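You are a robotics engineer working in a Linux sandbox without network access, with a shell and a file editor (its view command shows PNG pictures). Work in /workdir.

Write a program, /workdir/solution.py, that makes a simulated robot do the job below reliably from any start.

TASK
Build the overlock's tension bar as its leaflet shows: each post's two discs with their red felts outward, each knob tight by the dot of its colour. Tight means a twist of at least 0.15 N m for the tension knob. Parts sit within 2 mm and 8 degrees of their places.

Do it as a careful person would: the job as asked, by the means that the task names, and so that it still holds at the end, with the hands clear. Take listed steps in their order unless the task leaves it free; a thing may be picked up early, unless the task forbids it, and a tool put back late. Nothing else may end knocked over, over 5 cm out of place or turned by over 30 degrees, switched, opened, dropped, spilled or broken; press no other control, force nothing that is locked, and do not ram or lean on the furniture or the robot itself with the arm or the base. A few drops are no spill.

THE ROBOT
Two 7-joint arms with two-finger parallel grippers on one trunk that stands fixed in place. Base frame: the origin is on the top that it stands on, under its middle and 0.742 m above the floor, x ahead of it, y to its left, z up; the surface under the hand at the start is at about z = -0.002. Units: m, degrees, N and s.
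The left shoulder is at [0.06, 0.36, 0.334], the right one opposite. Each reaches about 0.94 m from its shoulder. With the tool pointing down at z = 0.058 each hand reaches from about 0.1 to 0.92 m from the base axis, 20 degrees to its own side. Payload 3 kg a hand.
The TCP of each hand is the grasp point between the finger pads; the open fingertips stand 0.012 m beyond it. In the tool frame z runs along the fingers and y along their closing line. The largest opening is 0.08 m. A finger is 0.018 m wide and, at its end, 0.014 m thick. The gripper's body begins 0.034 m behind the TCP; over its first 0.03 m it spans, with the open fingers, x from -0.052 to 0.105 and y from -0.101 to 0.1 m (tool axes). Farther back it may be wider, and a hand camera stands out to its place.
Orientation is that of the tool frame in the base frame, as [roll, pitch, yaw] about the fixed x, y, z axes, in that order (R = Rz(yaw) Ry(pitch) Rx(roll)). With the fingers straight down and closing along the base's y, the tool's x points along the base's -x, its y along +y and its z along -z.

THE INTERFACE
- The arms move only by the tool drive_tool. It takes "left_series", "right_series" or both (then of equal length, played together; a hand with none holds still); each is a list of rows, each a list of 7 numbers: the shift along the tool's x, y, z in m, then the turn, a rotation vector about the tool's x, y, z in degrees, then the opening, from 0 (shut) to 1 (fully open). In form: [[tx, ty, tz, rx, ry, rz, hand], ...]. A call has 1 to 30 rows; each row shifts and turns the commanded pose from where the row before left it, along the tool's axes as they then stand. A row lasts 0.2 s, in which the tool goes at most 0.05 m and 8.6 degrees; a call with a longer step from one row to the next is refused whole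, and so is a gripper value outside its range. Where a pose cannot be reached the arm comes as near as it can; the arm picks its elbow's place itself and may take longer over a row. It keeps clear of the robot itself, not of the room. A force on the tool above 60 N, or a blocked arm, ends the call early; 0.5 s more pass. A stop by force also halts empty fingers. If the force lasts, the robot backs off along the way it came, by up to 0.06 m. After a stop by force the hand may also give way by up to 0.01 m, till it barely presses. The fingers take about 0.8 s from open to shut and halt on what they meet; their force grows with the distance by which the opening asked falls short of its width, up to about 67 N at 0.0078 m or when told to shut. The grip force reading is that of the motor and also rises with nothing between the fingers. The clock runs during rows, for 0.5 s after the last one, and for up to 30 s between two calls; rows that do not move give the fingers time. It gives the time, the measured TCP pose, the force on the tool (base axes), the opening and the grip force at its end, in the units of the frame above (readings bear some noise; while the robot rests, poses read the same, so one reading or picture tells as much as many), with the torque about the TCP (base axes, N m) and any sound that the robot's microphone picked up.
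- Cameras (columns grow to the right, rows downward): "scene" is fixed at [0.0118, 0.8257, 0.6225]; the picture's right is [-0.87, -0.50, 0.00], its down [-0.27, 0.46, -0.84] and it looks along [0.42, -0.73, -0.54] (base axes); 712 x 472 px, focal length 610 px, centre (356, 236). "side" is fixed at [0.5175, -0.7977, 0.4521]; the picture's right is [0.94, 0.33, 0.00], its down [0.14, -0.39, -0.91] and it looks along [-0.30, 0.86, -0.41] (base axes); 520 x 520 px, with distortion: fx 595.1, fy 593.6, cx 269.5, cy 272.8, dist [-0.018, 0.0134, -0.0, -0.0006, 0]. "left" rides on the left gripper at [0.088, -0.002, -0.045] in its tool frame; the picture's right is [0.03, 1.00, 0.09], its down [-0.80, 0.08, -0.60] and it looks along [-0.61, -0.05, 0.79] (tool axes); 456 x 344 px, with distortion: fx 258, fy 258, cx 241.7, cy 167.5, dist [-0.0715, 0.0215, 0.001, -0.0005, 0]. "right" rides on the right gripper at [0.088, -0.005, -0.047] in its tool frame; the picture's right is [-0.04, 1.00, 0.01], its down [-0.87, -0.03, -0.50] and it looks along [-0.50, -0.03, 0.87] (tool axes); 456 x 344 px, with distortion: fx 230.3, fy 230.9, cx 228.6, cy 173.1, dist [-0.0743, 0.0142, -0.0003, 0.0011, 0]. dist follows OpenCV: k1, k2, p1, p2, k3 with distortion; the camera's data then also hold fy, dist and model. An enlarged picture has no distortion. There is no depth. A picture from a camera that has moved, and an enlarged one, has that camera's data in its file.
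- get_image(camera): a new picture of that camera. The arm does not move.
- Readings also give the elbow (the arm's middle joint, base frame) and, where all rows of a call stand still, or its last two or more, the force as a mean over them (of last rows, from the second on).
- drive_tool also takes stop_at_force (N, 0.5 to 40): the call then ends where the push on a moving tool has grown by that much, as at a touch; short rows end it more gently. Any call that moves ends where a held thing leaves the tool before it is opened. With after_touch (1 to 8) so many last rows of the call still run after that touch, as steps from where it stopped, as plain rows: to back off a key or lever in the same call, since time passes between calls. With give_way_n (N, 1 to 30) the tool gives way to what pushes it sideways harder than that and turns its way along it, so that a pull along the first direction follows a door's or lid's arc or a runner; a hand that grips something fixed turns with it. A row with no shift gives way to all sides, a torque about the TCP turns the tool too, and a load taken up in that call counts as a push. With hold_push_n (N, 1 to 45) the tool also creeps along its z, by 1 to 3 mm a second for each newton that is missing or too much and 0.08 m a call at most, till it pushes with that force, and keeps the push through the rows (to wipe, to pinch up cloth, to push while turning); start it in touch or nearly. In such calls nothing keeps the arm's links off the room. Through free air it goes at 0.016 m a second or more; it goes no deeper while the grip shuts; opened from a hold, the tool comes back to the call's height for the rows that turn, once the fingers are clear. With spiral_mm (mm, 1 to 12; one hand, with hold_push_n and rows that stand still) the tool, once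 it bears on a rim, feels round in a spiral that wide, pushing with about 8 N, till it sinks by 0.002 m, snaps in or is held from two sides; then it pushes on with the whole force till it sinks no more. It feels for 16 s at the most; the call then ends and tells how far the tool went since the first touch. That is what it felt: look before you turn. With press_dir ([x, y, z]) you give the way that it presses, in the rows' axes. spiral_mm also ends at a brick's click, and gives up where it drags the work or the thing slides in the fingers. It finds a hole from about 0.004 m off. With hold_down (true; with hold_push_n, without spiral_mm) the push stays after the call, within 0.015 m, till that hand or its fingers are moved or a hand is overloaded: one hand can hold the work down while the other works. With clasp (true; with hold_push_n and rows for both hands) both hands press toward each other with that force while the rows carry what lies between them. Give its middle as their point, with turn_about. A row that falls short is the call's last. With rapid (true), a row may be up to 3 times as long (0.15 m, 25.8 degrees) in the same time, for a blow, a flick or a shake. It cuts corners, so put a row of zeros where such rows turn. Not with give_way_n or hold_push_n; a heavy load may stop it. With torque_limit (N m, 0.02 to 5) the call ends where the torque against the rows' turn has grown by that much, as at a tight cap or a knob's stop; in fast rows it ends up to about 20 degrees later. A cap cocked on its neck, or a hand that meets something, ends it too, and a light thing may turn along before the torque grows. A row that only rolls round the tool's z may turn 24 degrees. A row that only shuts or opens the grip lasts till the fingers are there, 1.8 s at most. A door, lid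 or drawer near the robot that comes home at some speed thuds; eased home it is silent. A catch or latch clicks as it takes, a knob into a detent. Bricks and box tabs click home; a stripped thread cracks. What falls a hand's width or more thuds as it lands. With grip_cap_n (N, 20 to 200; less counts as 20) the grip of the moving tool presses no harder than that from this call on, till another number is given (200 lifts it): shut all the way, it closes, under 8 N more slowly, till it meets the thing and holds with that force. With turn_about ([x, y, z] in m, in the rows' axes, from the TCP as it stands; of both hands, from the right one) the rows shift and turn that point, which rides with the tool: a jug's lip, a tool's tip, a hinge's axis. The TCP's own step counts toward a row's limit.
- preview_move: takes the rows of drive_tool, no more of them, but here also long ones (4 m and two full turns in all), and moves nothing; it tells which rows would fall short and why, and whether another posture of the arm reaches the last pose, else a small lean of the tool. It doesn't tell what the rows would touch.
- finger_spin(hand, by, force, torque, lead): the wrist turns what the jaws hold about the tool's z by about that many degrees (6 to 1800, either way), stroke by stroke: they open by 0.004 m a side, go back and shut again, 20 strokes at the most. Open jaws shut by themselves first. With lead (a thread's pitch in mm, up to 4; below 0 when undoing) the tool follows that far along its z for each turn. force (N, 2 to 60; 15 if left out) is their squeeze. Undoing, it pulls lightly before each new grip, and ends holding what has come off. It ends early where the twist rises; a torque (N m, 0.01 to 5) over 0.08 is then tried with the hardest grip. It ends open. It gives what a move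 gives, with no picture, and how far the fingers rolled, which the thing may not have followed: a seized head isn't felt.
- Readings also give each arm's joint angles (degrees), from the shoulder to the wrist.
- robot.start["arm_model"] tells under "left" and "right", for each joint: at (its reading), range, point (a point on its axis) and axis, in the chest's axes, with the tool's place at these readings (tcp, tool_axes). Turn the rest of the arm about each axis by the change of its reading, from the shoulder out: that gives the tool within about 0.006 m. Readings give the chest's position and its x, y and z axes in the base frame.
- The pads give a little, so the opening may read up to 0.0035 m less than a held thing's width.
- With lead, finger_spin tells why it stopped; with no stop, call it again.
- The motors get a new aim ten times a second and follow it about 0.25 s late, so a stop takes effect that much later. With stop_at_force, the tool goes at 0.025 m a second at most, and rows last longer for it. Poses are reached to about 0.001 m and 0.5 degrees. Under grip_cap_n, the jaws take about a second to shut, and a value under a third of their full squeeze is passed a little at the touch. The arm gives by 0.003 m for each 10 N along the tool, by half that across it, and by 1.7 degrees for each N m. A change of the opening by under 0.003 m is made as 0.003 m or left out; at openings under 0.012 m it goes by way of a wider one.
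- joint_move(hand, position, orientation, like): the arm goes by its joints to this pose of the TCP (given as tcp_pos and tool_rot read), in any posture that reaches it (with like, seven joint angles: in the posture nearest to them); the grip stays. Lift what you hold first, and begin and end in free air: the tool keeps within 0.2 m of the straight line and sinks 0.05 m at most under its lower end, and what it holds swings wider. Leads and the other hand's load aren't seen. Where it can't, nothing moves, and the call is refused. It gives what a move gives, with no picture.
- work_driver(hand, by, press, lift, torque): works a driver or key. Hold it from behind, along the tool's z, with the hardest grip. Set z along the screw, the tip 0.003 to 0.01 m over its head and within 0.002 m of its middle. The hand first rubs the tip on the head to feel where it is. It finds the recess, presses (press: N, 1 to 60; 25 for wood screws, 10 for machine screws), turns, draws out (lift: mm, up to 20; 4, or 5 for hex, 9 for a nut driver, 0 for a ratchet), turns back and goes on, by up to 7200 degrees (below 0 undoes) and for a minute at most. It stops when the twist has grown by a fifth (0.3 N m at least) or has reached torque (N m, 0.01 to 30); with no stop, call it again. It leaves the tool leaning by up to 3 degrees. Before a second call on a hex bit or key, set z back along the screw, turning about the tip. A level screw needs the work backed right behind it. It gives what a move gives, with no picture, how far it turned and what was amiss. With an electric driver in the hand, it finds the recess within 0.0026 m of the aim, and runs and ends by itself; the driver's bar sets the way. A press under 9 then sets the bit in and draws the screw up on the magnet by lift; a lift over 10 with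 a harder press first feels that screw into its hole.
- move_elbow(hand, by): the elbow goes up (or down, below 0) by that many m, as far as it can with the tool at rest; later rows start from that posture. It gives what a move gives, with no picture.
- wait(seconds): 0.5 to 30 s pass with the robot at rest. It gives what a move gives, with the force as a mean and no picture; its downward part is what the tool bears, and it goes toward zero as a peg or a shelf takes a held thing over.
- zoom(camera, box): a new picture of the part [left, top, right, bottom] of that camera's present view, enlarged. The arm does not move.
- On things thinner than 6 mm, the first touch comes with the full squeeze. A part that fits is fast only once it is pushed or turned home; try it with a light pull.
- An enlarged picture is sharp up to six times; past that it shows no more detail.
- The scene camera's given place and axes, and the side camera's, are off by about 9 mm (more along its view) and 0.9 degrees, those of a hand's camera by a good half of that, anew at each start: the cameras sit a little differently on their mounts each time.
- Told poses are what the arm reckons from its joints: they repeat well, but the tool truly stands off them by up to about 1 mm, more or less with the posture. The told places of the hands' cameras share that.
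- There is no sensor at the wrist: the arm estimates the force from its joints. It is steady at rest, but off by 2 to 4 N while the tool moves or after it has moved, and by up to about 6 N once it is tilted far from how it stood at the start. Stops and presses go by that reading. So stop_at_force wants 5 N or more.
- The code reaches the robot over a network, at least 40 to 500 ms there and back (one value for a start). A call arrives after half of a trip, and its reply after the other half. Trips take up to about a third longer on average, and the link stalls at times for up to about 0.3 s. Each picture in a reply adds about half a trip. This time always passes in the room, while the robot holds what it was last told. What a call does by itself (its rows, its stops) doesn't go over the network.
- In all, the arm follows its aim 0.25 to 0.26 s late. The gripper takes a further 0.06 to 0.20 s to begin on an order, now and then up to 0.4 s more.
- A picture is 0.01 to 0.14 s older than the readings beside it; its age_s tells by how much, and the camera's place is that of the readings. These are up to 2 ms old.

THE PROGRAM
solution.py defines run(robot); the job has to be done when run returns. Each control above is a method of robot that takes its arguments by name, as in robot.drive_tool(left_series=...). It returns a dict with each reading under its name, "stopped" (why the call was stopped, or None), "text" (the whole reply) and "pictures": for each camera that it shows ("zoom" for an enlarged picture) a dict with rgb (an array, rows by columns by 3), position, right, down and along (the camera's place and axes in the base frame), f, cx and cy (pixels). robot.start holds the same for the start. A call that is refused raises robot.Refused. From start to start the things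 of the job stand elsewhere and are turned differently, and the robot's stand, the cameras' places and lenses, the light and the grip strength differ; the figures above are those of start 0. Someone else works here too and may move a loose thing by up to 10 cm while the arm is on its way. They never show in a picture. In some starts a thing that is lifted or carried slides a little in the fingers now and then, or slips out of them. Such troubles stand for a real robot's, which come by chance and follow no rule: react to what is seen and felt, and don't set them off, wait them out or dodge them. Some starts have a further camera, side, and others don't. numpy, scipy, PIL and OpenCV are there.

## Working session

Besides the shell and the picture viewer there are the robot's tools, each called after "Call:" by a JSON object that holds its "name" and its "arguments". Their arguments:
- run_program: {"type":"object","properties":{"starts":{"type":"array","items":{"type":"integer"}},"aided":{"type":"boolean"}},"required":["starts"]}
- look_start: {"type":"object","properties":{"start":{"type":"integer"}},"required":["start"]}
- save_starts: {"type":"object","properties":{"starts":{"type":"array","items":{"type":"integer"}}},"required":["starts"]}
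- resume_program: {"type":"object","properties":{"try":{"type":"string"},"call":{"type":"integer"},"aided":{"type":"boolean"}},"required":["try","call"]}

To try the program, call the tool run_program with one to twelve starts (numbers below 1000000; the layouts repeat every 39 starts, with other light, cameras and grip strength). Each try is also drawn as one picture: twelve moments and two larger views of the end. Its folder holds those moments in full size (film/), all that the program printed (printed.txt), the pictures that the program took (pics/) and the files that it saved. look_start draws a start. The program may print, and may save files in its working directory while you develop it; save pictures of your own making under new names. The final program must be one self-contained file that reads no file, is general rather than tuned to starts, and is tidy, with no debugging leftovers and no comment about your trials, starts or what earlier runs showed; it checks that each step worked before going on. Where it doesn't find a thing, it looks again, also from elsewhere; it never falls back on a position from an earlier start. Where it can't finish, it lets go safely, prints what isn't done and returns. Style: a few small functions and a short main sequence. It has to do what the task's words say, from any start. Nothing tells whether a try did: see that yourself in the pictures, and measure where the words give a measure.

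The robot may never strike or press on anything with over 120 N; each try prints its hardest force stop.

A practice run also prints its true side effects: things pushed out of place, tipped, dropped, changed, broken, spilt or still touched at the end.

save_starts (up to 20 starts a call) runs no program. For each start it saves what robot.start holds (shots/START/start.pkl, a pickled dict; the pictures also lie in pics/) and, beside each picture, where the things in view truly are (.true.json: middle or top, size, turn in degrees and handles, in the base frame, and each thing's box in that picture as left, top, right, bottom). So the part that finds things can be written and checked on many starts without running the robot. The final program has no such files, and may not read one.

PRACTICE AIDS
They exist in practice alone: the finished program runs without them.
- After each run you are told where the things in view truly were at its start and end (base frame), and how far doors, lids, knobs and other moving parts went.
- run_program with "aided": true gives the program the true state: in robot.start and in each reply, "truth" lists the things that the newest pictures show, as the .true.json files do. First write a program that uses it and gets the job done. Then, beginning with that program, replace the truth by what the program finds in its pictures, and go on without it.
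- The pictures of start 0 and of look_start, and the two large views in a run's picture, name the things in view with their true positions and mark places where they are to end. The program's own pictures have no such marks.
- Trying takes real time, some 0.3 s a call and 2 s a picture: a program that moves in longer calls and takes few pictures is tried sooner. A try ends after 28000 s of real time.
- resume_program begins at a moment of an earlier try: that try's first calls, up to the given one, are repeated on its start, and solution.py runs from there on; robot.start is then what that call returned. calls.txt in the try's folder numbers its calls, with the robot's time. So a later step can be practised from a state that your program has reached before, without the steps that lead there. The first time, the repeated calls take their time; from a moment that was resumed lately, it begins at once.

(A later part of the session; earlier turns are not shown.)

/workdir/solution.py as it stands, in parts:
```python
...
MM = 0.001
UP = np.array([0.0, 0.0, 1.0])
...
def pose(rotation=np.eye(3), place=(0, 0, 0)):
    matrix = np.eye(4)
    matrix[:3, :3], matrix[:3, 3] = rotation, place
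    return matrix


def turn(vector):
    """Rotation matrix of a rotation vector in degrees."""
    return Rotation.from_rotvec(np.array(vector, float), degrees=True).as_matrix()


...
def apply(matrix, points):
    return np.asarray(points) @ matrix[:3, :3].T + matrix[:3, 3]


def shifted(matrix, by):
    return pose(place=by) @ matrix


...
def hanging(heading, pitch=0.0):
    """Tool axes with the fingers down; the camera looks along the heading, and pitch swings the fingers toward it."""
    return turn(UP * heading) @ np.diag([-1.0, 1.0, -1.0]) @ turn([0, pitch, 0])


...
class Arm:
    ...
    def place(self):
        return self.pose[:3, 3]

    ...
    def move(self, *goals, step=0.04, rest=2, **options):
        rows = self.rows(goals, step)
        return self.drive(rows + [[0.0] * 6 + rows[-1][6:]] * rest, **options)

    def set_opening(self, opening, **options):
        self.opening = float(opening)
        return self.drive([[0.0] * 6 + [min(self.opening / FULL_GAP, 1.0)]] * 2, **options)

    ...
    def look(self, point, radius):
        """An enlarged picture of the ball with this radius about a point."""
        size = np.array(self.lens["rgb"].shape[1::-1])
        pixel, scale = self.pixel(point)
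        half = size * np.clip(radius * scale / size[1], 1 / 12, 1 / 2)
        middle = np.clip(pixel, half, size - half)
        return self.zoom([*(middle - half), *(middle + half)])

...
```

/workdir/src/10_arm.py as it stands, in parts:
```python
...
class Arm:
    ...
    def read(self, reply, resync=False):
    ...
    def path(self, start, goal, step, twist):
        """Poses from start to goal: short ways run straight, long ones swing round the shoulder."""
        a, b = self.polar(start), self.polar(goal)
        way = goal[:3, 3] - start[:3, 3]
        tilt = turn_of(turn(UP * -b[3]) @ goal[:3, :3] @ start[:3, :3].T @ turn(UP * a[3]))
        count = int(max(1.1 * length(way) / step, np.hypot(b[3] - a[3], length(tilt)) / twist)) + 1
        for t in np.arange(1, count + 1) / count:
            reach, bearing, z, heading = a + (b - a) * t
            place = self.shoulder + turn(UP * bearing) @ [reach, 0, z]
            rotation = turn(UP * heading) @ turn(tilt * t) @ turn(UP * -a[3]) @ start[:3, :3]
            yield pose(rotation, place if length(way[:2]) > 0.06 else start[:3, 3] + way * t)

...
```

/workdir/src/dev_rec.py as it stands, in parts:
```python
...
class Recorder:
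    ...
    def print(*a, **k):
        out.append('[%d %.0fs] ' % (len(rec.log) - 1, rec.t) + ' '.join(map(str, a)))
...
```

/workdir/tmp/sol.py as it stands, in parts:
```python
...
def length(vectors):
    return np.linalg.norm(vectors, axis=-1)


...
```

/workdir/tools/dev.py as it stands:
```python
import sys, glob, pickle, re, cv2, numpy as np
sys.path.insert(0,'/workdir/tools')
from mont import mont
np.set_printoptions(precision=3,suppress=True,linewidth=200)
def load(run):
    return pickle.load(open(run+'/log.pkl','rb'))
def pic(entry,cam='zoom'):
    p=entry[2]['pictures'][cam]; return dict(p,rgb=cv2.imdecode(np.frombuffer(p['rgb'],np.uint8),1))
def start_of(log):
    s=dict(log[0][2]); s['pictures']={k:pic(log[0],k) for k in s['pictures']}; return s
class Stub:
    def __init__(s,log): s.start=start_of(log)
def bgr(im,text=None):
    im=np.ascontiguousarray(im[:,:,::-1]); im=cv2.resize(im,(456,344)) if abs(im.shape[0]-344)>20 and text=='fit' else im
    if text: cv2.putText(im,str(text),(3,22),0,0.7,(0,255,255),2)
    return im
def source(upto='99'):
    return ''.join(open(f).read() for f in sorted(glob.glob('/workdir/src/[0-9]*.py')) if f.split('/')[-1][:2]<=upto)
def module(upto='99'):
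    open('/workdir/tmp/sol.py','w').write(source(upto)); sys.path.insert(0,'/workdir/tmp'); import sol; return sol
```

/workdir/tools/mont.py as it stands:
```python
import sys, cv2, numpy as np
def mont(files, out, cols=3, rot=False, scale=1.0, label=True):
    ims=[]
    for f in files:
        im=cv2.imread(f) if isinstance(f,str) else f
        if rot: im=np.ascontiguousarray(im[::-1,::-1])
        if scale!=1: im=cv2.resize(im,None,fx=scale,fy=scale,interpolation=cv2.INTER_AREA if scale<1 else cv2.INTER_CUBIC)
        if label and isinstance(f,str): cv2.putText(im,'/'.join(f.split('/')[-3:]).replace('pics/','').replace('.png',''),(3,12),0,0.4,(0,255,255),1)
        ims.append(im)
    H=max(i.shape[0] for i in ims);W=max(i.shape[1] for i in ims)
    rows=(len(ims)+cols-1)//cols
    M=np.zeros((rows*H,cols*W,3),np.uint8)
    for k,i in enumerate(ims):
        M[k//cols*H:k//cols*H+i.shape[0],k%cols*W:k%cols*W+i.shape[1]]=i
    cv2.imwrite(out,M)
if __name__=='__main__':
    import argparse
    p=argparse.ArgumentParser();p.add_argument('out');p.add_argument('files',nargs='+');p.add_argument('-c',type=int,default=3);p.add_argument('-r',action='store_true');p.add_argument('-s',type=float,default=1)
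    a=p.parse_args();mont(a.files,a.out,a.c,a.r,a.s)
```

View /workdir/start0/pics/000_scene.png

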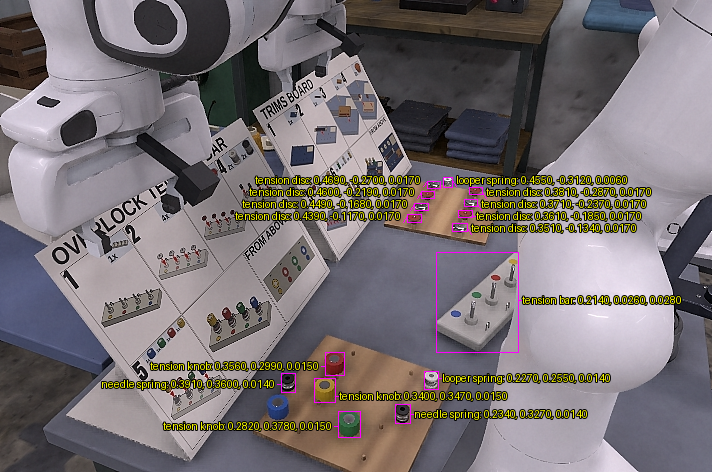

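```bash
cd /workdir && ls runs/006_start0 runs/006_start0/film | head -40 && cat shots/0/pics/000_scene.true.json | head -c 2500; cat tmp/gba.py; cat tmp/v.py
```

```text
runs/006_start0:
calls.txt
film
film.png
log.pkl
out.txt
pics
printed.txt
solution.py

runs/006_start0/film:
00_0s.png
01_12s.png
02_20s.png
03_30s.png
04_40s.png
05_45s.png
06_61s.png
07_67s.png
08_78s.png
09_88s.png
10_93s.png
11_103s.png
{"time_s": 0.0, "things": [{"name": "tension bar", "centre": [0.214, 0.026, 0.028], "size": [0.256, 0.078, 0.06], "yaw": 81.0, "tilt": 0, "foot_top_z": [-0.002, 0.058], "box": [436, 252, 518, 352]}, {"name": "tension disc", "centre": [0.351, -0.134, 0.017], "size": [0.027, 0.027, 0.004], "yaw": -83.0, "tilt": 0, "foot_top_z": [0.015, 0.019], "box": [452, 223, 467, 231]}, {"name": "tension disc", "centre": [0.439, -0.117, 0.017], "size": [0.027, 0.027, 0.004], "yaw": 107.0, "tilt": 180, "foot_top_z": [0.015, 0.019], "box": [407, 214, 421, 222]}, {"name": "needle spring", "centre": [0.391, 0.36, 0.014], "size": [0.018, 0.018, 0.016], "yaw": -153.0, "tilt": 0, "foot_top_z": [0.006, 0.022], "box": [281, 373, 295, 392]}, {"name": "tension disc", "centre": [0.449, -0.168, 0.017], "size": [0.027, 0.027, 0.004], "yaw": -70.0, "tilt": 0, "foot_top_z": [0.015, 0.019], "box": [414, 203, 428, 210]}, {"name": "tension disc", "centre": [0.361, -0.185, 0.017], "size": [0.027, 0.027, 0.004], "yaw": 99.0, "tilt": 180, "foot_top_z": [0.015, 0.019], "box": [458, 210, 472, 217]}, {"name": "needle spring", "centre": [0.234, 0.327, 0.014], "size": [0.018, 0.018, 0.016], "yaw": 43.0, "tilt": 0, "foot_top_z": [0.006, 0.022], "box": [395, 404, 410, 423]}, {"name": "tension disc", "centre": [0.371, -0.237, 0.017], "size": [0.027, 0.027, 0.004], "yaw": -80.0, "tilt": 0, "foot_top_z": [0.015,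 0.019], "box": [464, 199, 477, 206]}, {"name": "tension disc", "centre": [0.46, -0.219, 0.017], "size": [0.027, 0.027, 0.004], "yaw": -91.0, "tilt": 180, "foot_top_z": [0.015, 0.019], "box": [421, 191, 434, 198]}, {"name": "looper spring", "centre": [0.227, 0.255, 0.014], "size": [0.018, 0.018, 0.016], "yaw": -56.0, "tilt": 0, "foot_top_z": [0.006, 0.022], "box": [424, 371, 438, 389]}, {"name": "tension disc", "centre": [0.469, -0.27, 0.017], "size": [0.027, 0.027, 0.004], "yaw": 97.0, "tilt": 0, "foot_top_z": [0.015, 0.019], "box": [427, 181, 440, 188]}, {"name": "tension disc", "centre": [0.381, -0.287, 0.017], "size": [0.027, 0.027, 0.004], "yaw": -86.0, "tilt": 180, "foot_top_z": [0.015, 0.019], "box": [469, 187, 482, 194]}, {"name": "looper spring", "centre": [0.455, -0.312, 0.006], "size": [0.018, 0.018, 0.016], "yaw": 19.0, "tilt": 0, "foot_top_z": [-0.002, 0.014], "box": [443, 177, 452, 187]}, {"name": "tension knob", "centre": [0.34, 0.347, 0.015], "size": [0.027, 0.026, 0.019], "yaw": -105.0, "tilt": 0, "foot_top_z": [0.006, 0.024], "box": [314, 378, 335, 402]}, {"name": "tension knob"import sys; sys.path.insert(0,'tools')
from dev import *
S=module('20'); from sol import *
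data=pickle.load(open('tmp/ba.pkl','rb'))
def finger(s,g,G): 
    y=s*(g*500+G[1]); return np.concatenate([line([G[0],y,0],[G[0],y,7],12),line([G[0],y-s*1.5,G[2]],[G[0],y-s*8,G[2]],12)])*MM
def post(i,G,eye):
    c=np.array([(i-1.5)*62,G[3],0]); t=unit(np.cross(eye/MM-c,UP))
    return np.concatenate([ring(8,0,40,[(i-1.5)*62,0]),ring(G[5],G[4],16,c[:2])]+[line(c+s*t*G[6]+UP*18,c+s*t*G[6]+UP*27,6) for s in (-1,1)])*MM
G=np.array([9,9.1,9.3,21,38,2.2,2.7]); cams=[]
for (run,side),x in data.items():
    log=load(run); arm=Arm(Stub(log),side); k=-1; obs=[]
    for e in log:
        if e[0]=='zoom' and e[3][1]==side:
            if e[3][0]=='bar': k+=1
            if e[3][0]=='post' or (e[3][0]=='finger' and k>=0): obs.append([View(pic(e),np.eye(4)),e[3],k,None])
    cams.append([arm,obs,np.r_[x[:10],x[12:]],run,side])
def outl(arm,o,x,G):
    v,tag,k,_=o; C=pose(turn(x[:3]),x[3:6]*MM)
    if tag[0]=='finger': v.pose=arm.mount@C; return finger(tag[2],tag[3],G)
    B=pose(turn(UP*x[9]),x[6:9]*MM);E=x[10+6*k:16+6*k]
    T=v.told@inverse(arm.mount); v.pose=pose(turn(E[3:]*0.1)@T[:3,:3],T[:3,3]+E[:3]*MM)@arm.mount@C
    return apply(B,post(tag[3],G,apply(inverse(B),v.eye)))
def res(arm,obs,x,G):
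    return np.concatenate([softened(misses(o[0],outl(arm,o,x,G),o[3])/0.7)*o[3][2] for o in obs]+[x[10:]/0.3,x[:3]/0.4,x[3:6]/5])
for it,reach in enumerate([1.2,1,0.6,0.6,0.4,0.3,0.3,0.3,0.3,.3]):
    N=7+46*len(cams); H=np.zeros((N,N)); b=np.zeros(N)
    for n,(arm,obs,x,_,_) in enumerate(cams):
        for o in obs: o[3]=nearest_edges(o[0],outl(arm,o,x,G),reach*MM)
        z=np.r_[G,x]; r=res(arm,obs,x,G); J=np.array([(res(arm,obs,(z+d)[7:],(z+d)[:7])-r)/1e-4 for d in np.eye(53)*1e-4]).T
        ix=np.r_[0:7,7+46*n:7+46*n+46]; H[np.ix_(ix,ix)]+=J.T@J; b[ix]+=J.T@r
    d=-np.linalg.solve(H,b)*0.7; G+=d[:7]
    for n,c in enumerate(cams): c[2]=c[2]+d[7+46*n:53+46*n]
print(G,np.sqrt(np.diag(inverse(H)))[:17])
for arm,obs,x,run,side in cams:
    fm=[np.median((misses(o[0],outl(arm,o,x,G),o[3])).reshape(2,12),1) for o in obs if o[1][0]=='finger']
    print(run[-7:],side,x[:10],x[10:].reshape(6,6).std(0),np.abs(fm).max(0)); data[run,side]=x
pickle.dump(data,open('tmp/gba.pkl','wb'))
import sys; sys.path.insert(0,'tools')
from dev import *
S=module('20'); from sol import *
data=pickle.load(open('tmp/gba.pkl','rb'))
def stereo_points(a, b):
    sift = cv2.SIFT_create(contrastThreshold=0.015)
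    (ka, da), (kb, db) = (sift.detectAndCompute(cv2.cvtColor(v.rgb, cv2.COLOR_RGB2GRAY), None) for v in (a, b))
    pairs = cv2.BFMatcher(crossCheck=True).match(da, db)
    ra, rb = a.rays([ka[m.queryIdx].pt for m in pairs]), b.rays([kb[m.trainIdx].pt for m in pairs])
    normal = np.cross(ra, rb)
    depth = (np.cross(b.eye - a.eye, rb) * normal).sum(1) / np.maximum(length(normal) ** 2, 1e-9)
    return (a.eye + ra * depth[:, None])[(abs(unit(normal) @ (b.eye - a.eye)) < 3 * MM) & (depth > 0.15) & (depth < 0.9)]
out=[]
for run in sorted(glob.glob('runs/006_*')):
    log=load(run); P=[]
    for side in ('left','right'):
        x=data[run,side]; C=pose(turn(x[:3]),x[3:6]*MM); table=x[8]*MM-0.0223
        V=[View(pic(e),C) for e in log if e[0]=='zoom' and e[3][:2]==('survey',side)]
        P+=[stereo_points(a,b) for a,b in zip(V,V[1:])]
    P=np.concatenate(P); Q=P[(P[:,2]>table+0.03)&(P[:,0]>0.3)]; print(run,len(P),len(Q))
    im=np.zeros((400,560,3),np.uint8)
    for p in P: cv2.circle(im,(int(280+p[1]*400),int(p[0]*400)),1,(255,255,255) if p[2]>table+0.03 else (0,0,255) if p[2]>-0.05 else (255,0,0))
    out.append(im)
    rng=np.random.default_rng(0)
    for k in range(3):
        if len(Q)<10: break
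        T=Q[rng.integers(len(Q),size=(500,3))]; n=unit(np.cross(T[:,1]-T[:,0],T[:,2]-T[:,0])); ok=(abs(((Q[None]-T[:,:1])*n[:,None]).sum(-1))<0.002)&(length(n)>0.5)[:,None]
        b=ok.sum(1).argmax(); I=Q[ok[b]]; Q=Q[~ok[b]]; n=np.linalg.svd(I-I.mean(0))[2][2]; n*=np.sign(n[2])
        print('  ',len(I),'lean %.1f az %.1f'%(np.degrees(np.arcsin(n[2])),np.degrees(np.arctan2(-n[1],-n[0]))),I.min(0),I.max(0),'foot x at y=0: %.3f'%((I.mean(0)@n-table*n[2])/n[0]))
mont(out,'tmp/a.png',2,scale=0.8)
```

```bash
cd /workdir && python - <<'E'
import re
s=open('src/10_arm.py').read()
s=s.replace("""        count = int(max(1.1 * length(way) / step, np.hypot(b[3] - a[3], length(tilt)) / twist)) + 1
""","""        arc = length((b - a)[:3] * [1, np.radians(max(a[0], b[0])), 1])
        count = int(max(arc / step, np.hypot(b[3] - a[3], length(tilt)) / twist)) + 1
""")
open('src/10_arm.py','w').write(s)
import pickle,numpy as np
np.set_printoptions(precision=3,suppress=True,linewidth=200)
for k,v in pickle.load(open('tmp/gba.pkl','rb')).items(): print(k,list(np.round(v[:10],3)))
E
cat runs/006_start0/out.txt | head -30
```

```text
('runs/006_start0', 'left') [np.float64(0.588), np.float64(-0.104), np.float64(-0.598), np.float64(-4.065), np.float64(1.018), np.float64(-6.217), np.float64(237.125), np.float64(22.69), np.float64(19.478), np.float64(81.22)]
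('runs/006_start0', 'right') [np.float64(0.014), np.float64(0.415), np.float64(-0.3), np.float64(1.931), np.float64(3.091), np.float64(-5.078), np.float64(236.933), np.float64(22.389), np.float64(19.721), np.float64(81.082)]
('runs/006_start17', 'left') [np.float64(0.599), np.float64(0.066), np.float64(0.063), np.float64(0.99), np.float64(0.771), np.float64(3.991), np.float64(224.824), np.float64(23.324), np.float64(14.369), np.float64(74.372)]
('runs/006_start17', 'right') [np.float64(0.135), np.float64(-0.327), np.float64(-0.282), np.float64(0.408), np.float64(1.257), np.float64(-1.609), np.float64(225.12), np.float64(23.501), np.float64(14.769), np.float64(74.267)]
('runs/006_start19', 'left') [np.float64(0.187), np.float64(-0.11), np.float64(-0.241), np.float64(-3.506), np.float64(5.053), np.float64(2.487), np.float64(272.541), np.float64(15.033), np.float64(13.698), np.float64(71.485)]
('runs/006_start19', 'right') [np.float64(0.141), np.float64(0.394), np.float64(0.108), np.float64(5.325), np.float64(1.631), np.float64(3.54), np.float64(272.445), np.float64(15.671), np.float64(13.436), np.float64(71.266)]
('runs/006_start4', 'left') [np.float64(0.453), np.float64(-0.489), np.float64(0.019), np.float64(-0.089), np.float64(0.894), np.float64(10.703), np.float64(250.736), np.float64(25.331), np.float64(17.126), np.float64(-72.445)]
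('runs/006_start4', 'right') [np.float64(0.049), np.float64(-0.378), np.float64(0.493), np.float64(0.081), np.float64(0.827), np.float64(-6.46), np.float64(250.313), np.float64(25.006), np.float64(17.017), np.float64(-72.561)]
[1 2s] None [-24.8 -28.9  -0.4 137.4  -0.2  71.5  -0.2]
[2 7s] None [ -0.3 -31.2 -21.1 137.1 -11.3  72.4   9.7]
[3 10s] None [-14.2 -20.7   7.9 144.7  -0.9  84.7  -7.1]
[17 15s] None [ -3.6 -18.8  19.1 142.1  12.4  84.7   8.9]
[29 20s] None [  4.7  -6.6  29.7 130.3  19.   81.2  26.3]
[39 25s] None [ 21.2  -6.2  44.1 142.5   4.4  62.   -3.6]
[47 30s] None [ 30.8  -5.1  38.9 160.2   7.6  23.9 -62.7]
[54 35s] None [ 24.3  -3.5  42.2 158.4   5.3  24.4  -3.6]
[61 40s] None [ 14.7  -6.   50.5 160.   11.   24.4  49.6]
[69 44s] None [ 15.4   9.5  44.6 157.2 -23.3  17.2  16.9]
[76 48s] None [ 21.  -27.8  45.9 153.7  25.9  49.4 -19.2]
[83 54s] None [-33.2 -29.    6.9 137.3   3.4  71.8  -3.6]
[84 56s] None [ 10.  -25.4 -14.4 147.3  -7.1  79.3   0.7]
[94 61s] None [ 20.  -21.3  -1.8 144.6   6.1  77.3  16. ]
[111 67s] None [ 27.9  -8.4   8.7 132.3  14.3  74.4  30.1]
[123 73s] None [ 43.5   3.1  24.9 133.6  -1.5  63.8   1.4]
[131 78s] None [ 42.7   2.6  22.9 151.8  -2.4  25.7  59.3]
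[139 83s] None [ 40.5   4.1  27.  149.9  -4.   26.5   2.7]
[146 88s] None [ 38.    2.8  31.9 151.8  -3.6  25.9 -55.1]
[154 93s] None [ 49.4  12.   16.7 149.4 -10.7  19.3   7.7]
[161 97s] None [ 47.8 -12.5  20.7 146.8   6.1  44.9  -4.5]
[169 103s] None [ -2.6 -30.9 -19.3 137.2 -10.2  72.4   8.8]
```

```bash
cd /workdir && cat > tmp/exp_common.py <<'E'


CAL={'left':[0.588,-0.104,-0.598,-4.065,1.018,-6.217,237.125,22.69,19.478,81.22],'right':[0.014,0.415,-0.3,1.931,3.091,-5.078,236.933,22.389,19.721,81.082]}
def setup(robot):
    arms = [Arm(robot, 'left'), Arm(robot, 'right')]
    for a in arms:
        x=np.array(CAL[a.side]); a.correction=pose(turn(x[:3]),x[3:6]*MM); a.B=pose(turn(UP*x[9]),x[6:9]*MM)
    return arms
park = lambda a: pose(hanging(a.sign * 25), [0.42, a.sign * 0.53, 0.42])
def top(a,i): return apply(a.B,np.array([(i-1.5)*62,21.5,37.8])*MM)
def say(a,what): print(what,a.side[0],a.place*1000,'F',a.force,'T',a.torque,'gap %.1f'%(a.gap*1000),a.robot.last.get('stopped'),'|',a.robot.last['text'].split('\n')[0][:400])
def settle(a,T):
    for k in range(4):
        e=T[:3,3]-a.place
        if length(e[:2])<0.2*MM: break
        a.move(shifted(a.aim,e),rest=1)
    say(a,'settled %d %s'%(k,(T[:3,3]-a.place)*1000))
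def pick(a,p,h,w,z,cap=None):
    T=pose(hanging(h),[*p,z]); a.opening=w+0.008
    a.move(shifted(T,UP*0.1),shifted(T,UP*0.02)); a.look(np.array([*p,z]),0.03)
    a.move(T,step=0.005,stop_at_force=8); say(a,'down')
    a.set_opening(0,**({'grip_cap_n':cap} if cap else {})); say(a,'shut')
    a.move(shifted(T,UP*0.02),step=0.005,rest=0); a.move(shifted(T,UP*0.1)); say(a,'up'); a.look(a.place-UP*0.008,0.025)
def over(a,i,h,below):
    T=pose(hanging(h),top(a,i)+UP*(below+0.002)); a.move(shifted(T,UP*0.04),T); settle(a,T); a.look(top(a,i),0.025); return T
E
cat > tmp/exp.py <<'E'


def run(robot):
    L,R=arms=setup(robot)
    for a in arms: a.move(shifted(a.aim, UP * (0.40 - a.place[2])), park(a))
    R.move(pose(hanging(0),[0.33,-0.3,0.3]))
    for p,end in (((0.351,-0.134),0.028),((0.361,-0.185),0.024)):
        pick(R,p,0,0.027,0.0165+0.0075)
        T=over(R,0,-9,0.0095)
        R.move(shifted(R.aim,-UP*0.04),step=0.005,stop_at_force=6,rest=0); say(R,'insert')
        R.set_opening(0.035); say(R,'open'); R.look(top(R,0)-UP*0.02,0.03); R.move(shifted(T,UP*0.05)); R.look(top(R,0)-UP*0.02,0.03)
        print([t for t in robot.truth if 'disc' in t['name']])
    R.move(pose(hanging(0),[0.33,-0.3,0.2]))
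    L.move(pose(hanging(0),[0.33,0.3,0.3]))
    pick(L,(0.391,0.36),0,0.018,0.0055+0.012)
    T=over(L,0,-9,0.012)
    L.move(shifted(L.aim,-UP*0.04),step=0.005,stop_at_force=6,rest=0); say(L,'insert')
    L.set_opening(0.03); say(L,'open'); L.look(top(L,0)-UP*0.02,0.03); L.move(shifted(T,UP*0.05)); L.look(top(L,0)-UP*0.02,0.03); print(robot.truth)
    pick(L,(0.34,0.347),-30,0.027,0.0055+0.014)
    T=over(L,0,-9,0.014)
    L.move(shifted(L.aim,-UP*0.02),step=0.002,stop_at_force=6,rest=0); say(L,'insert'); L.look(top(L,0),0.03); print(robot.truth)
    for k in range(3):
        r=L.read(robot.finger_spin(hand='left',by=1800,lead=1.0,torque=0.2),resync=True); say(L,'spin'); print(r['text'])
        L.look(top(L,0),0.03); print(robot.truth)
        if 'twist' in r['text'].split('\n')[0]: break
    L.move(shifted(T,UP*0.05)); L.look(top(L,0)-UP*0.02,0.03); print(robot.truth)
E
cat src/[0-9]*.py tmp/exp_common.py tmp/exp.py src/dev_rec.py > solution.py
```

```text
(no output)
```

Call:
{"name": "run_program", "arguments": {"starts": [0], "aided": true}}

```text
start 0: the program ran to its end; ended at 108 s after 76 calls; force stops 0; side effects: none; picture: runs/009_start0/film.png
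truly, at the start (base frame, m): tension bar middle [0.214, 0.026, 0.028], turned 81.0 degrees; tension disc middle [0.351, -0.134, 0.017], turned -83.0 degrees; tension disc middle [0.439, -0.117, 0.017], turned 107.0 degrees; needle spring middle [0.391, 0.36, 0.014], turned -153.0 degrees; tension disc middle [0.449, -0.168, 0.017], turned -70.0 degrees; tension disc middle [0.361, -0.185, 0.017], turned 99.0 degrees; needle spring middle [0.234, 0.327, 0.014], turned 43.0 degrees; tension disc middle [0.371, -0.237, 0.017], turned -80.0 degrees; tension disc middle [0.46, -0.219, 0.017], turned -91.0 degrees; looper spring middle [0.227, 0.255, 0.014], turned -56.0 degrees; tension disc middle [0.469, -0.27, 0.017], turned 97.0 degrees; tension disc middle [0.381, -0.287, 0.017], turned -86.0 degrees; looper spring middle [0.455, -0.312, 0.006], turned 19.0 degrees; tension knob middle [0.34, 0.347, 0.015], turned -105.0 degrees; tension knob middle [0.356, 0.299, 0.015], turned 167.0 degrees; tension knob middle [0.282, 0.378, 0.015], turned 3.0 degrees
truly, at the end (base frame, m): 
real 92 s [76 107s] []
```

```bash
cd /workdir && cut -c1-700 runs/009_start0/out.txt; python tools/mont.py tmp/a.png runs/009_start0/pics/*zoom*.png -c 6 -s 0.55
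```

```text
[6 16s] down r [ 351.7 -134.4   23.4] F [-0.8  0.5  1.4] T [ 0.03 -0.2   0.02] gap 34.7 None | t: 15.6
[7 17s] shut r [ 351.8 -134.4   23.5] F [-0.8  0.5  1.8] T [ 0.03 -0.2   0.03] gap 25.2 None | t: 16.8
[9 20s] up r [ 351.2 -134.5  123. ] F [-0.8  0.6 -1.7] T [-0.01 -0.1  -0.04] gap 25.2 None | t: 20.0
[12 24s] settled 1 [0.076  0.0462 0.821 ] r [201.2 -66.2  68.2] F [-1.7  1.2  0.9] T [-0.06 -0.17  0.1 ] gap 25.2 None | t: 23.8
[14 25s] insert r [201.2 -66.   66.7] F [-1.4  1.5 -0.7] T [-0.06 -0.15  0.04] gap 24.6 stopped in row 2 (right hand): the force on the tool changed by as much as was asked; the commanded pose now lies on the row's line, as far along as the tool got | t: 25.1
[15 26s] open r [201.2 -66.   66.8] F [-1.5  1.2 -0.6] T [-0.03 -0.16  0.04] gap 34.7 None | t: 26.4
[18 28s] []
[21 34s] down r [ 361.6 -184.6   24. ] F [-0.5  1.4  1.3] T [-0.06 -0.05 -0.05] gap 34.7 None | t: 33.6
[22 35s] shut r [ 361.6 -184.6   24.2] F [-0.9  0.7  1.3] T [ 0.   -0.08 -0.04] gap 25.0 None | t: 35.0
[24 38s] up r [ 361.2 -184.2  124.5] F [ 0.   1.6 -0.4] T [-0.1   0.06  0.03] gap 25.0 None | t: 38.2
[30 46s] settled 3 [ 0.476  -0.1538  0.121 ] r [200.8 -66.   68.9] F [-0.6  1.5  0.6] T [-0.11 -0.05  0.08] gap 25.0 None | t: 45.5
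[32 47s] insert r [201.7 -65.5  67.7] F [-2.4  0.4  0.8] T [-0.02 -0.37  0.03] gap 25.0 stopped in row 2 (right hand): the force on the tool changed by as much as was asked; the commanded pose now lies on the row's line, as far along as the tool got | t: 46.8
[33 48s] open r [201.6 -65.6  67.6] F [-2.4  0.6  0.8] T [-0.04 -0.38  0.04] gap 34.9 None | t: 48.1
[36 50s] []
[41 60s] down l [391.8 360.9  17.6] F [-1.5 -1.5  3.6] T [-0.08 -0.19 -0.24] gap 26.5 None | t: 60.3
[42 62s] shut l [391.7 361.   17.7] F [-1.6 -0.4  4.8] T [ 0.05 -0.17 -0.23] gap 16.0 None | t: 61.6
[44 65s] up l [391.6 360.5 116.9] F [-0.7 -0.4 -0.8] T [ 0.07 -0.07 -0.31] gap 16.0 None | t: 64.7
[47 70s] settled 1 [0.0813 0.0616 0.278 ] l [201.6 -66.   71. ] F [ 0.  -0.9  6.2] T [ 0.23 -0.13 -0.05] gap 16.0 None | t: 70.5
[49 72s] insert l [201.5 -66.1  71.1] F [-0.6 -0.5 -0.7] T [ 0.18  0.02 -0.26] gap 16.0 stopped in row 2 (left hand): the force on the tool changed by as much as was asked; the commanded pose now lies on the row's line, as far along as the tool got | t: 71.8
[50 73s] open l [200.9 -65.3  71. ] F [ 0.2 -0.7  0. ] T [ 0.2   0.08 -0.11] gap 29.8 None | t: 73.1
[53 75s] []
[56 82s] down l [340.1 347.7  44.6] F [-0.3  0.7  0.8] T [-0.08 -0.01 -0.02] gap 34.9 None | t: 82.5
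[57 84s] shut l [340.1 347.7  44.6] F [-0.2  0.7  0.9] T [-0.08  0.   -0.02] gap 0.0 None | t: 84.0
[59 88s] up l [339.4 347.3 144.3] F [-1.3  0.  -1.2] T [ 0.03 -0.11 -0.29] gap 0.0 None | t: 87.7
[65 97s] settled 3 [0.1813 0.0616 0.278 ] l [201.5 -66.   73. ] F [-0.6 -0.2 -1.2] T [ 0.04 -0.03 -0.12] gap 0.0 None | t: 96.6
[67 98s] insert l [201.5 -66.   70.3] F [-0.4 -0.4 -0.4] T [ 0.01 -0.12  0.01] gap 0.0 stopped in row 4 (left hand): the force on the tool changed by as much as was asked; the commanded pose now lies on the row's line, as far along as the tool got | t: 98.3
[68 98s] []
[69 101s] spin l [201.4 -66.1  70.3] F [-0.5 -0.5 -0.3] T [ 0.02 -0.12  0.01] gap 0.0 the jaws are shut, and hold nothing | t: 100.7
[69 101s] t: 100.7
left_tcp_pos: [0.2014, -0.0661, 0.0703]
left_tool_rot: [179.9, 0.0, 170.8]
left_wrist_force: [-0.5, -0.5, -0.3]
left_mean force: [-0.57, -0.38, -0.21]
left_wrist_torque: [0.02, -0.12, 0.01]
left_finger_gap: 0.0
left_gripper_force: 51.0
left_joint angles: [-36.3, -39.8, 116.3, 140.9, 65.2, 39.2, 18.1]
left_elbow: [-0.082, 0.1638, 0.553]
right_tcp_pos: [0.329, -0.3015, 0.1988]
right_tool_rot: [179.9, -0.1, 179.7]
right_wrist_force: [-1.2, 2.0, 0.6]
right_mean force: [-1.25, 1.79, 0.54]
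right_wrist_torque: [-0.21, -0.06, -0.01]
right_finger_gap: 0.0349
right_gripper_force: 0.1
right_joint angles: [-20.4, -47.1, 42.8, 173.8, 39.5, 51.9, -14.8]
right_elbow: [-0.0989, -0.2409, 0.5938]
chest position: [0.0001, 0.0003, 0.334]
chest axes: [[1.0, 0.0, 0.0], [0.0, 1.0, 0.0], [0.0, 0.0, 1.0]]
fingers rolled: 0.0
strokes: 0
stopped: the jaws are shut, and hold nothing
[70 101s] []
[71 103s] spin l [201.4 -66.   70.3] F [-0.7 -0.2 -0.1] T [ 0.01 -0.14  0.01] gap 0.0 the jaws are shut, and hold nothing | t: 103.1
[71 103s] t: 103.1
left_tcp_pos: [0.2014, -0.066, 0.0703]
left_tool_rot: [179.9, 0.0, 170.8]
left_wrist_force: [-0.7, -0.2, -0.1]
left_mean force: [-0.6, -0.38, -0.2]
left_wrist_torque: [0.01, -0.14, 0.01]
left_finger_gap: 0.0
left_gripper_force: 50.9
left_joint angles: [-36.3, -39.8, 116.3, 140.9, 65.2, 39.2, 18.1]
left_elbow: [-0.082, 0.1638, 0.553]
right_tcp_pos: [0.329, -0.3015, 0.1988]
right_tool_rot: [179.9, -0.1, 179.7]
right_wrist_force: [-1.1, 1.8, 0.5]
right_mean force: [-1.24, 1.77, 0.54]
right_wrist_torque: [-0.19, -0.05, -0.01]
right_finger_gap: 0.0349
right_gripper_force: 0.1
right_joint angles: [-20.4, -47.1, 42.8, 173.8, 39.5, 51.9, -14.8]
right_elbow: [-0.0989, -0.2409, 0.5938]
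chest position: [0.0001, 0.0003, 0.334]
chest axes: [[1.0, 0.0, 0.0], [0.0, 1.0, 0.0], [0.0, 0.0, 1.0]]
fingers rolled: 0.0
strokes: 0
stopped: the jaws are shut, and hold nothing
[72 103s] []
[73 106s] spin l [201.4 -66.   70.3] F [-0.6 -0.4 -0.2] T [ 0.02 -0.14  0.01] gap 0.0 the jaws are shut, and hold nothing | t: 105.5
[73 106s] t: 105.5
left_tcp_pos: [0.2014, -0.066, 0.0703]
left_tool_rot: [179.9, 0.0, 170.8]
left_wrist_force: [-0.6, -0.4, -0.2]
left_mean force: [-0.6, -0.36, -0.21]
left_wrist_torque: [0.02, -0.14, 0.01]
left_finger_gap: 0.0
left_gripper_force: 51.1
left_joint angles: [-36.3, -39.8, 116.3, 140.9, 65.2, 39.2, 18.1]
left_elbow: [-0.082, 0.1638, 0.553]
right_tcp_pos: [0.329, -0.3015, 0.1988]
right_tool_rot: [179.9, -0.1, 179.7]
right_wrist_force: [-1.4, 1.7, 0.5]
right_mean force: [-1.25, 1.79, 0.53]
right_wrist_torque: [-0.18, -0.08, -0.01]
right_finger_gap: 0.0349
right_gripper_force: 0.2
right_joint angles: [-20.4, -47.1, 42.8, 173.8, 39.5, 51.9, -14.8]
right_elbow: [-0.0989, -0.2409, 0.5938]
chest position: [0.0001, 0.0003, 0.334]
chest axes: [[1.0, 0.0, 0.0], [0.0, 1.0, 0.0], [0.0, 0.0, 1.0]]
fingers rolled: 0.0
strokes: 0
stopped: the jaws are shut, and hold nothing
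[74 106s] []
[76 107s] []
```

View /workdir/tmp/a.png

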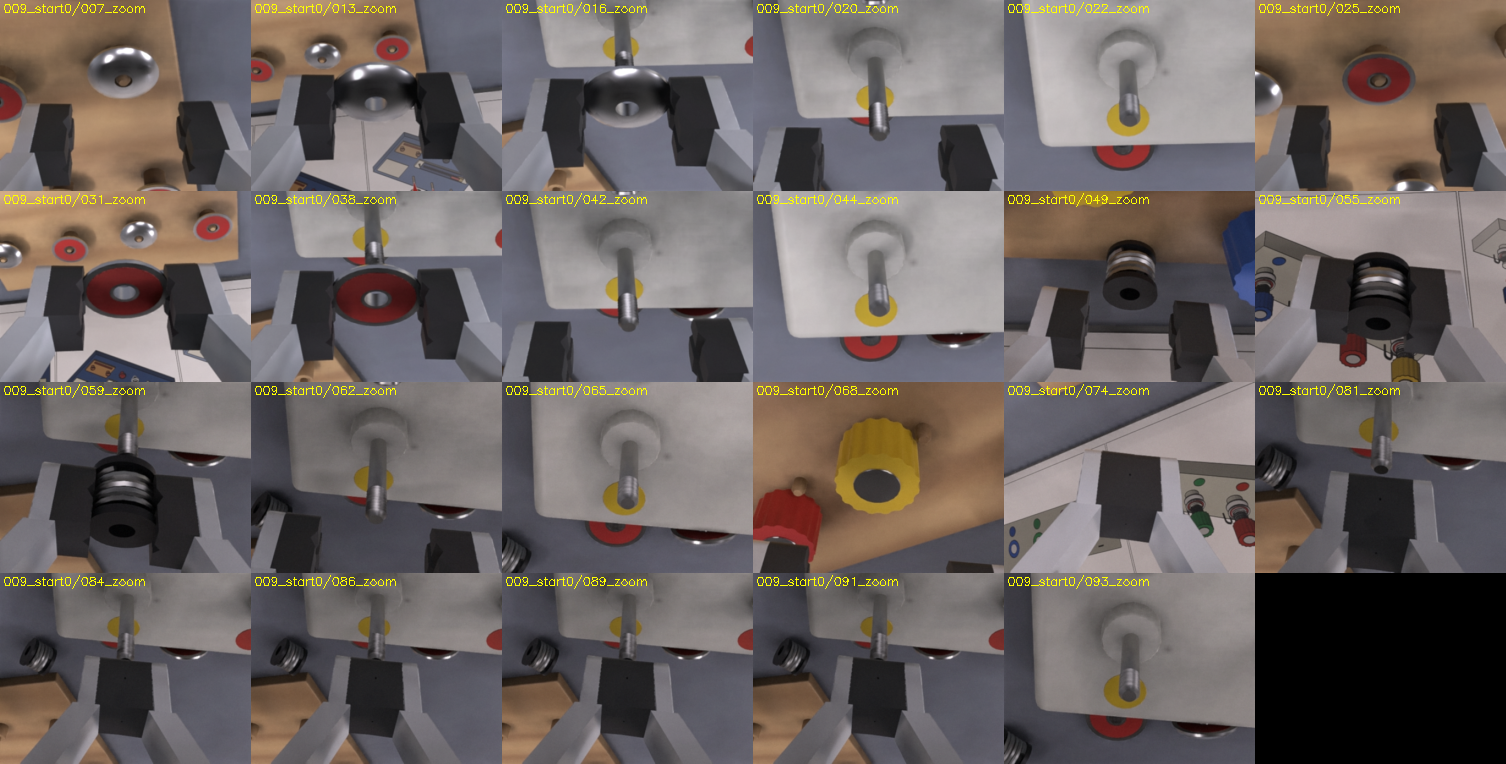

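```bash
cd /workdir && cat > tools/calls.py <<'E'
import sys; sys.path.insert(0,'/workdir/tools')
from dev import *
log=load(sys.argv[1]); a,b=int(sys.argv[2]),int(sys.argv[3])
for i in range(a,min(b+1,len(log))):
    n,kw,r,tag=log[i]
    side='left' if ('left_series' in kw or kw.get('hand')=='left' or kw.get('camera')=='left') else 'right'
    k={x:(len(v) if 'series' in x else v) for x,v in kw.items() if x not in('box',)}
    extra=[l for l in r.get('text','').split('\n') if not re.match(r'(left_|right_|chest|t:|truth)',l)]
    if n=='zoom': print(i,n,side[0],tag if tag else ''); continue
    g=lambda x: np.array(r.get(f'{side}_{x}',0))
    print(i,n,k,'p',g('tcp_pos')*1000,'r',g('tool_rot'),'F',g('wrist_force'),'g',g('finger_gap')*1000,g('gripper_force'),*(['J',g('joint angles')] if len(sys.argv)>4 else []),' '.join(extra)[:300],r.get('refused',''))
E
python tools/calls.py runs/009_start0 44 61 j; cat runs/009_start0/printed.txt | tail -5 | cut -c1-600
```

```text
44 drive_tool {'left_series': 4} p [391.6 360.5 116.9] r [ 179.9    0.  -179.9] F [-0.7 -0.4 -0.8] g 16.0 67.5 J [-20.2  -8.5  22.9 168.3   9.6  19.8  -6.5] left joints allow a turn about the tool's z of: [210.0, -160.0] 
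45 zoom l 
46 drive_tool {'left_series': 19} p [202.6 -65.8  71.2] r [-179.9    0.   171. ] F [-1.2 -1.4  4.1] g 16.0 66.9 J [ 27.7  20.6  37.9 144.7 -34.5  22.3  87.3] left joints allow a turn about the tool's z of: [320.0, -100.0] 
47 drive_tool {'left_series': 2} p [201.6 -66.   71. ] r [-179.9    0.1  171. ] F [ 0.  -0.9  6.2] g 16.0 66.8 J [ 27.9  20.6  37.9 144.7 -34.6  22.3  87.5] left joints allow a turn about the tool's z of: [320.0, -100.0] 
48 zoom l 
49 drive_tool {'left_series': 8, 'stop_at_force': 6} p [201.5 -66.1  71.1] r [180.   0. 171.] F [-0.6 -0.5 -0.7] g 16.0 66.8 J [ 27.9  20.6  37.9 144.7 -34.3  22.4  87.3] left joints allow a turn about the tool's z of: [320.0, -100.0] stopped in row 2 (left hand): the force on the tool changed by as much as was asked; the commanded pose now lies on the row's line, as far along as the tool got 
50 drive_tool {'left_series': 2} p [200.9 -65.3  71. ] r [180.   0. 171.] F [ 0.2 -0.7  0. ] g 29.8 0.0 J [ 27.9  20.5  37.9 144.9 -34.4  22.3  87.4] left joints allow a turn about the tool's z of: [320.0, -100.0] 
51 zoom l 
52 drive_tool {'left_series': 4} p [201.5 -65.1 121.1] r [180.   0. 171.] F [-0.7 -0.9 -1.8] g 29.8 0.1 J [ 18.8  11.   50.  147.  -18.7  27.1  76. ] left joints allow a turn about the tool's z of: [320.0, -50.0] 
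53 zoom l 
54 drive_tool {'left_series': 20} p [340.1 347.6  64.2] r [179.7  -0.2 150. ] F [-2.2 -1.5 -0.5] g 34.9 0.0 J [-99.1  -4.3 113.8 173.7  37.8   5.9 -53. ] left hand out of reach, approached as far as the arm can: row 18 (row 18: joint 4 at its end (1 is at the shoulder); short by 0.023 m and 0.0 degrees) left joints allow a turn about the tool's z of: [150.0, -200.0] 
55 zoom l 
56 drive_tool {'left_series': 7, 'stop_at_force': 8} p [340.1 347.7  44.6] r [179.7  -0.2 150. ] F [-0.3  0.7  0.8] g 34.9 0.0 J [-118.4  -13.1  140.4  167.4   71.8    8.4  -79. ] left joints allow a turn about the tool's z of: [140.0, -200.0] 
57 drive_tool {'left_series': 2} p [340.1 347.7  44.6] r [179.7  -0.2 150. ] F [-0.2  0.7  0.9] g 0.0 50.9 J [-118.4  -13.1  140.4  167.4   71.8    8.4  -79. ] left joints allow a turn about the tool's z of: [140.0, -200.0] 
58 drive_tool {'left_series': 4} p [339.9 348.1  64.2] r [179.7  -0.2 149.9] F [-0.3 -0.6 -1.3] g 0.0 50.7 J [-95.9  -6.3 113.  172.6  47.    7.5 -59.6] left joints allow a turn about the tool's z of: [150.0, -200.0] 
59 drive_tool {'left_series': 5} p [339.4 347.3 144.3] r [179.8  -0.1 150. ] F [-1.3  0.  -1.2] g 0.0 50.8 J [-40.9 -37.5  60.5 173.7  53.7  40.8 -62.3] left joints allow a turn about the tool's z of: [140.0, -170.0] 
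60 zoom l 
61 drive_tool {'left_series': 19} p [207.1 -60.8 137. ] r [179.7  -0.2 170.9] F [ 1.2  0.3 -0.8] g 0.0 51.2 J [-22.  -43.9  97.3 142.6  61.6  51.5  19.5] left hand out of reach, approached as far as the arm can: row 15 (row 15: the arm would meet the robot's body; short by 0.008 m and 0.0 degrees) left joints allow a turn about the tool's z of: [260.0, 0.0] 
real 92 s [76 107s] []
```

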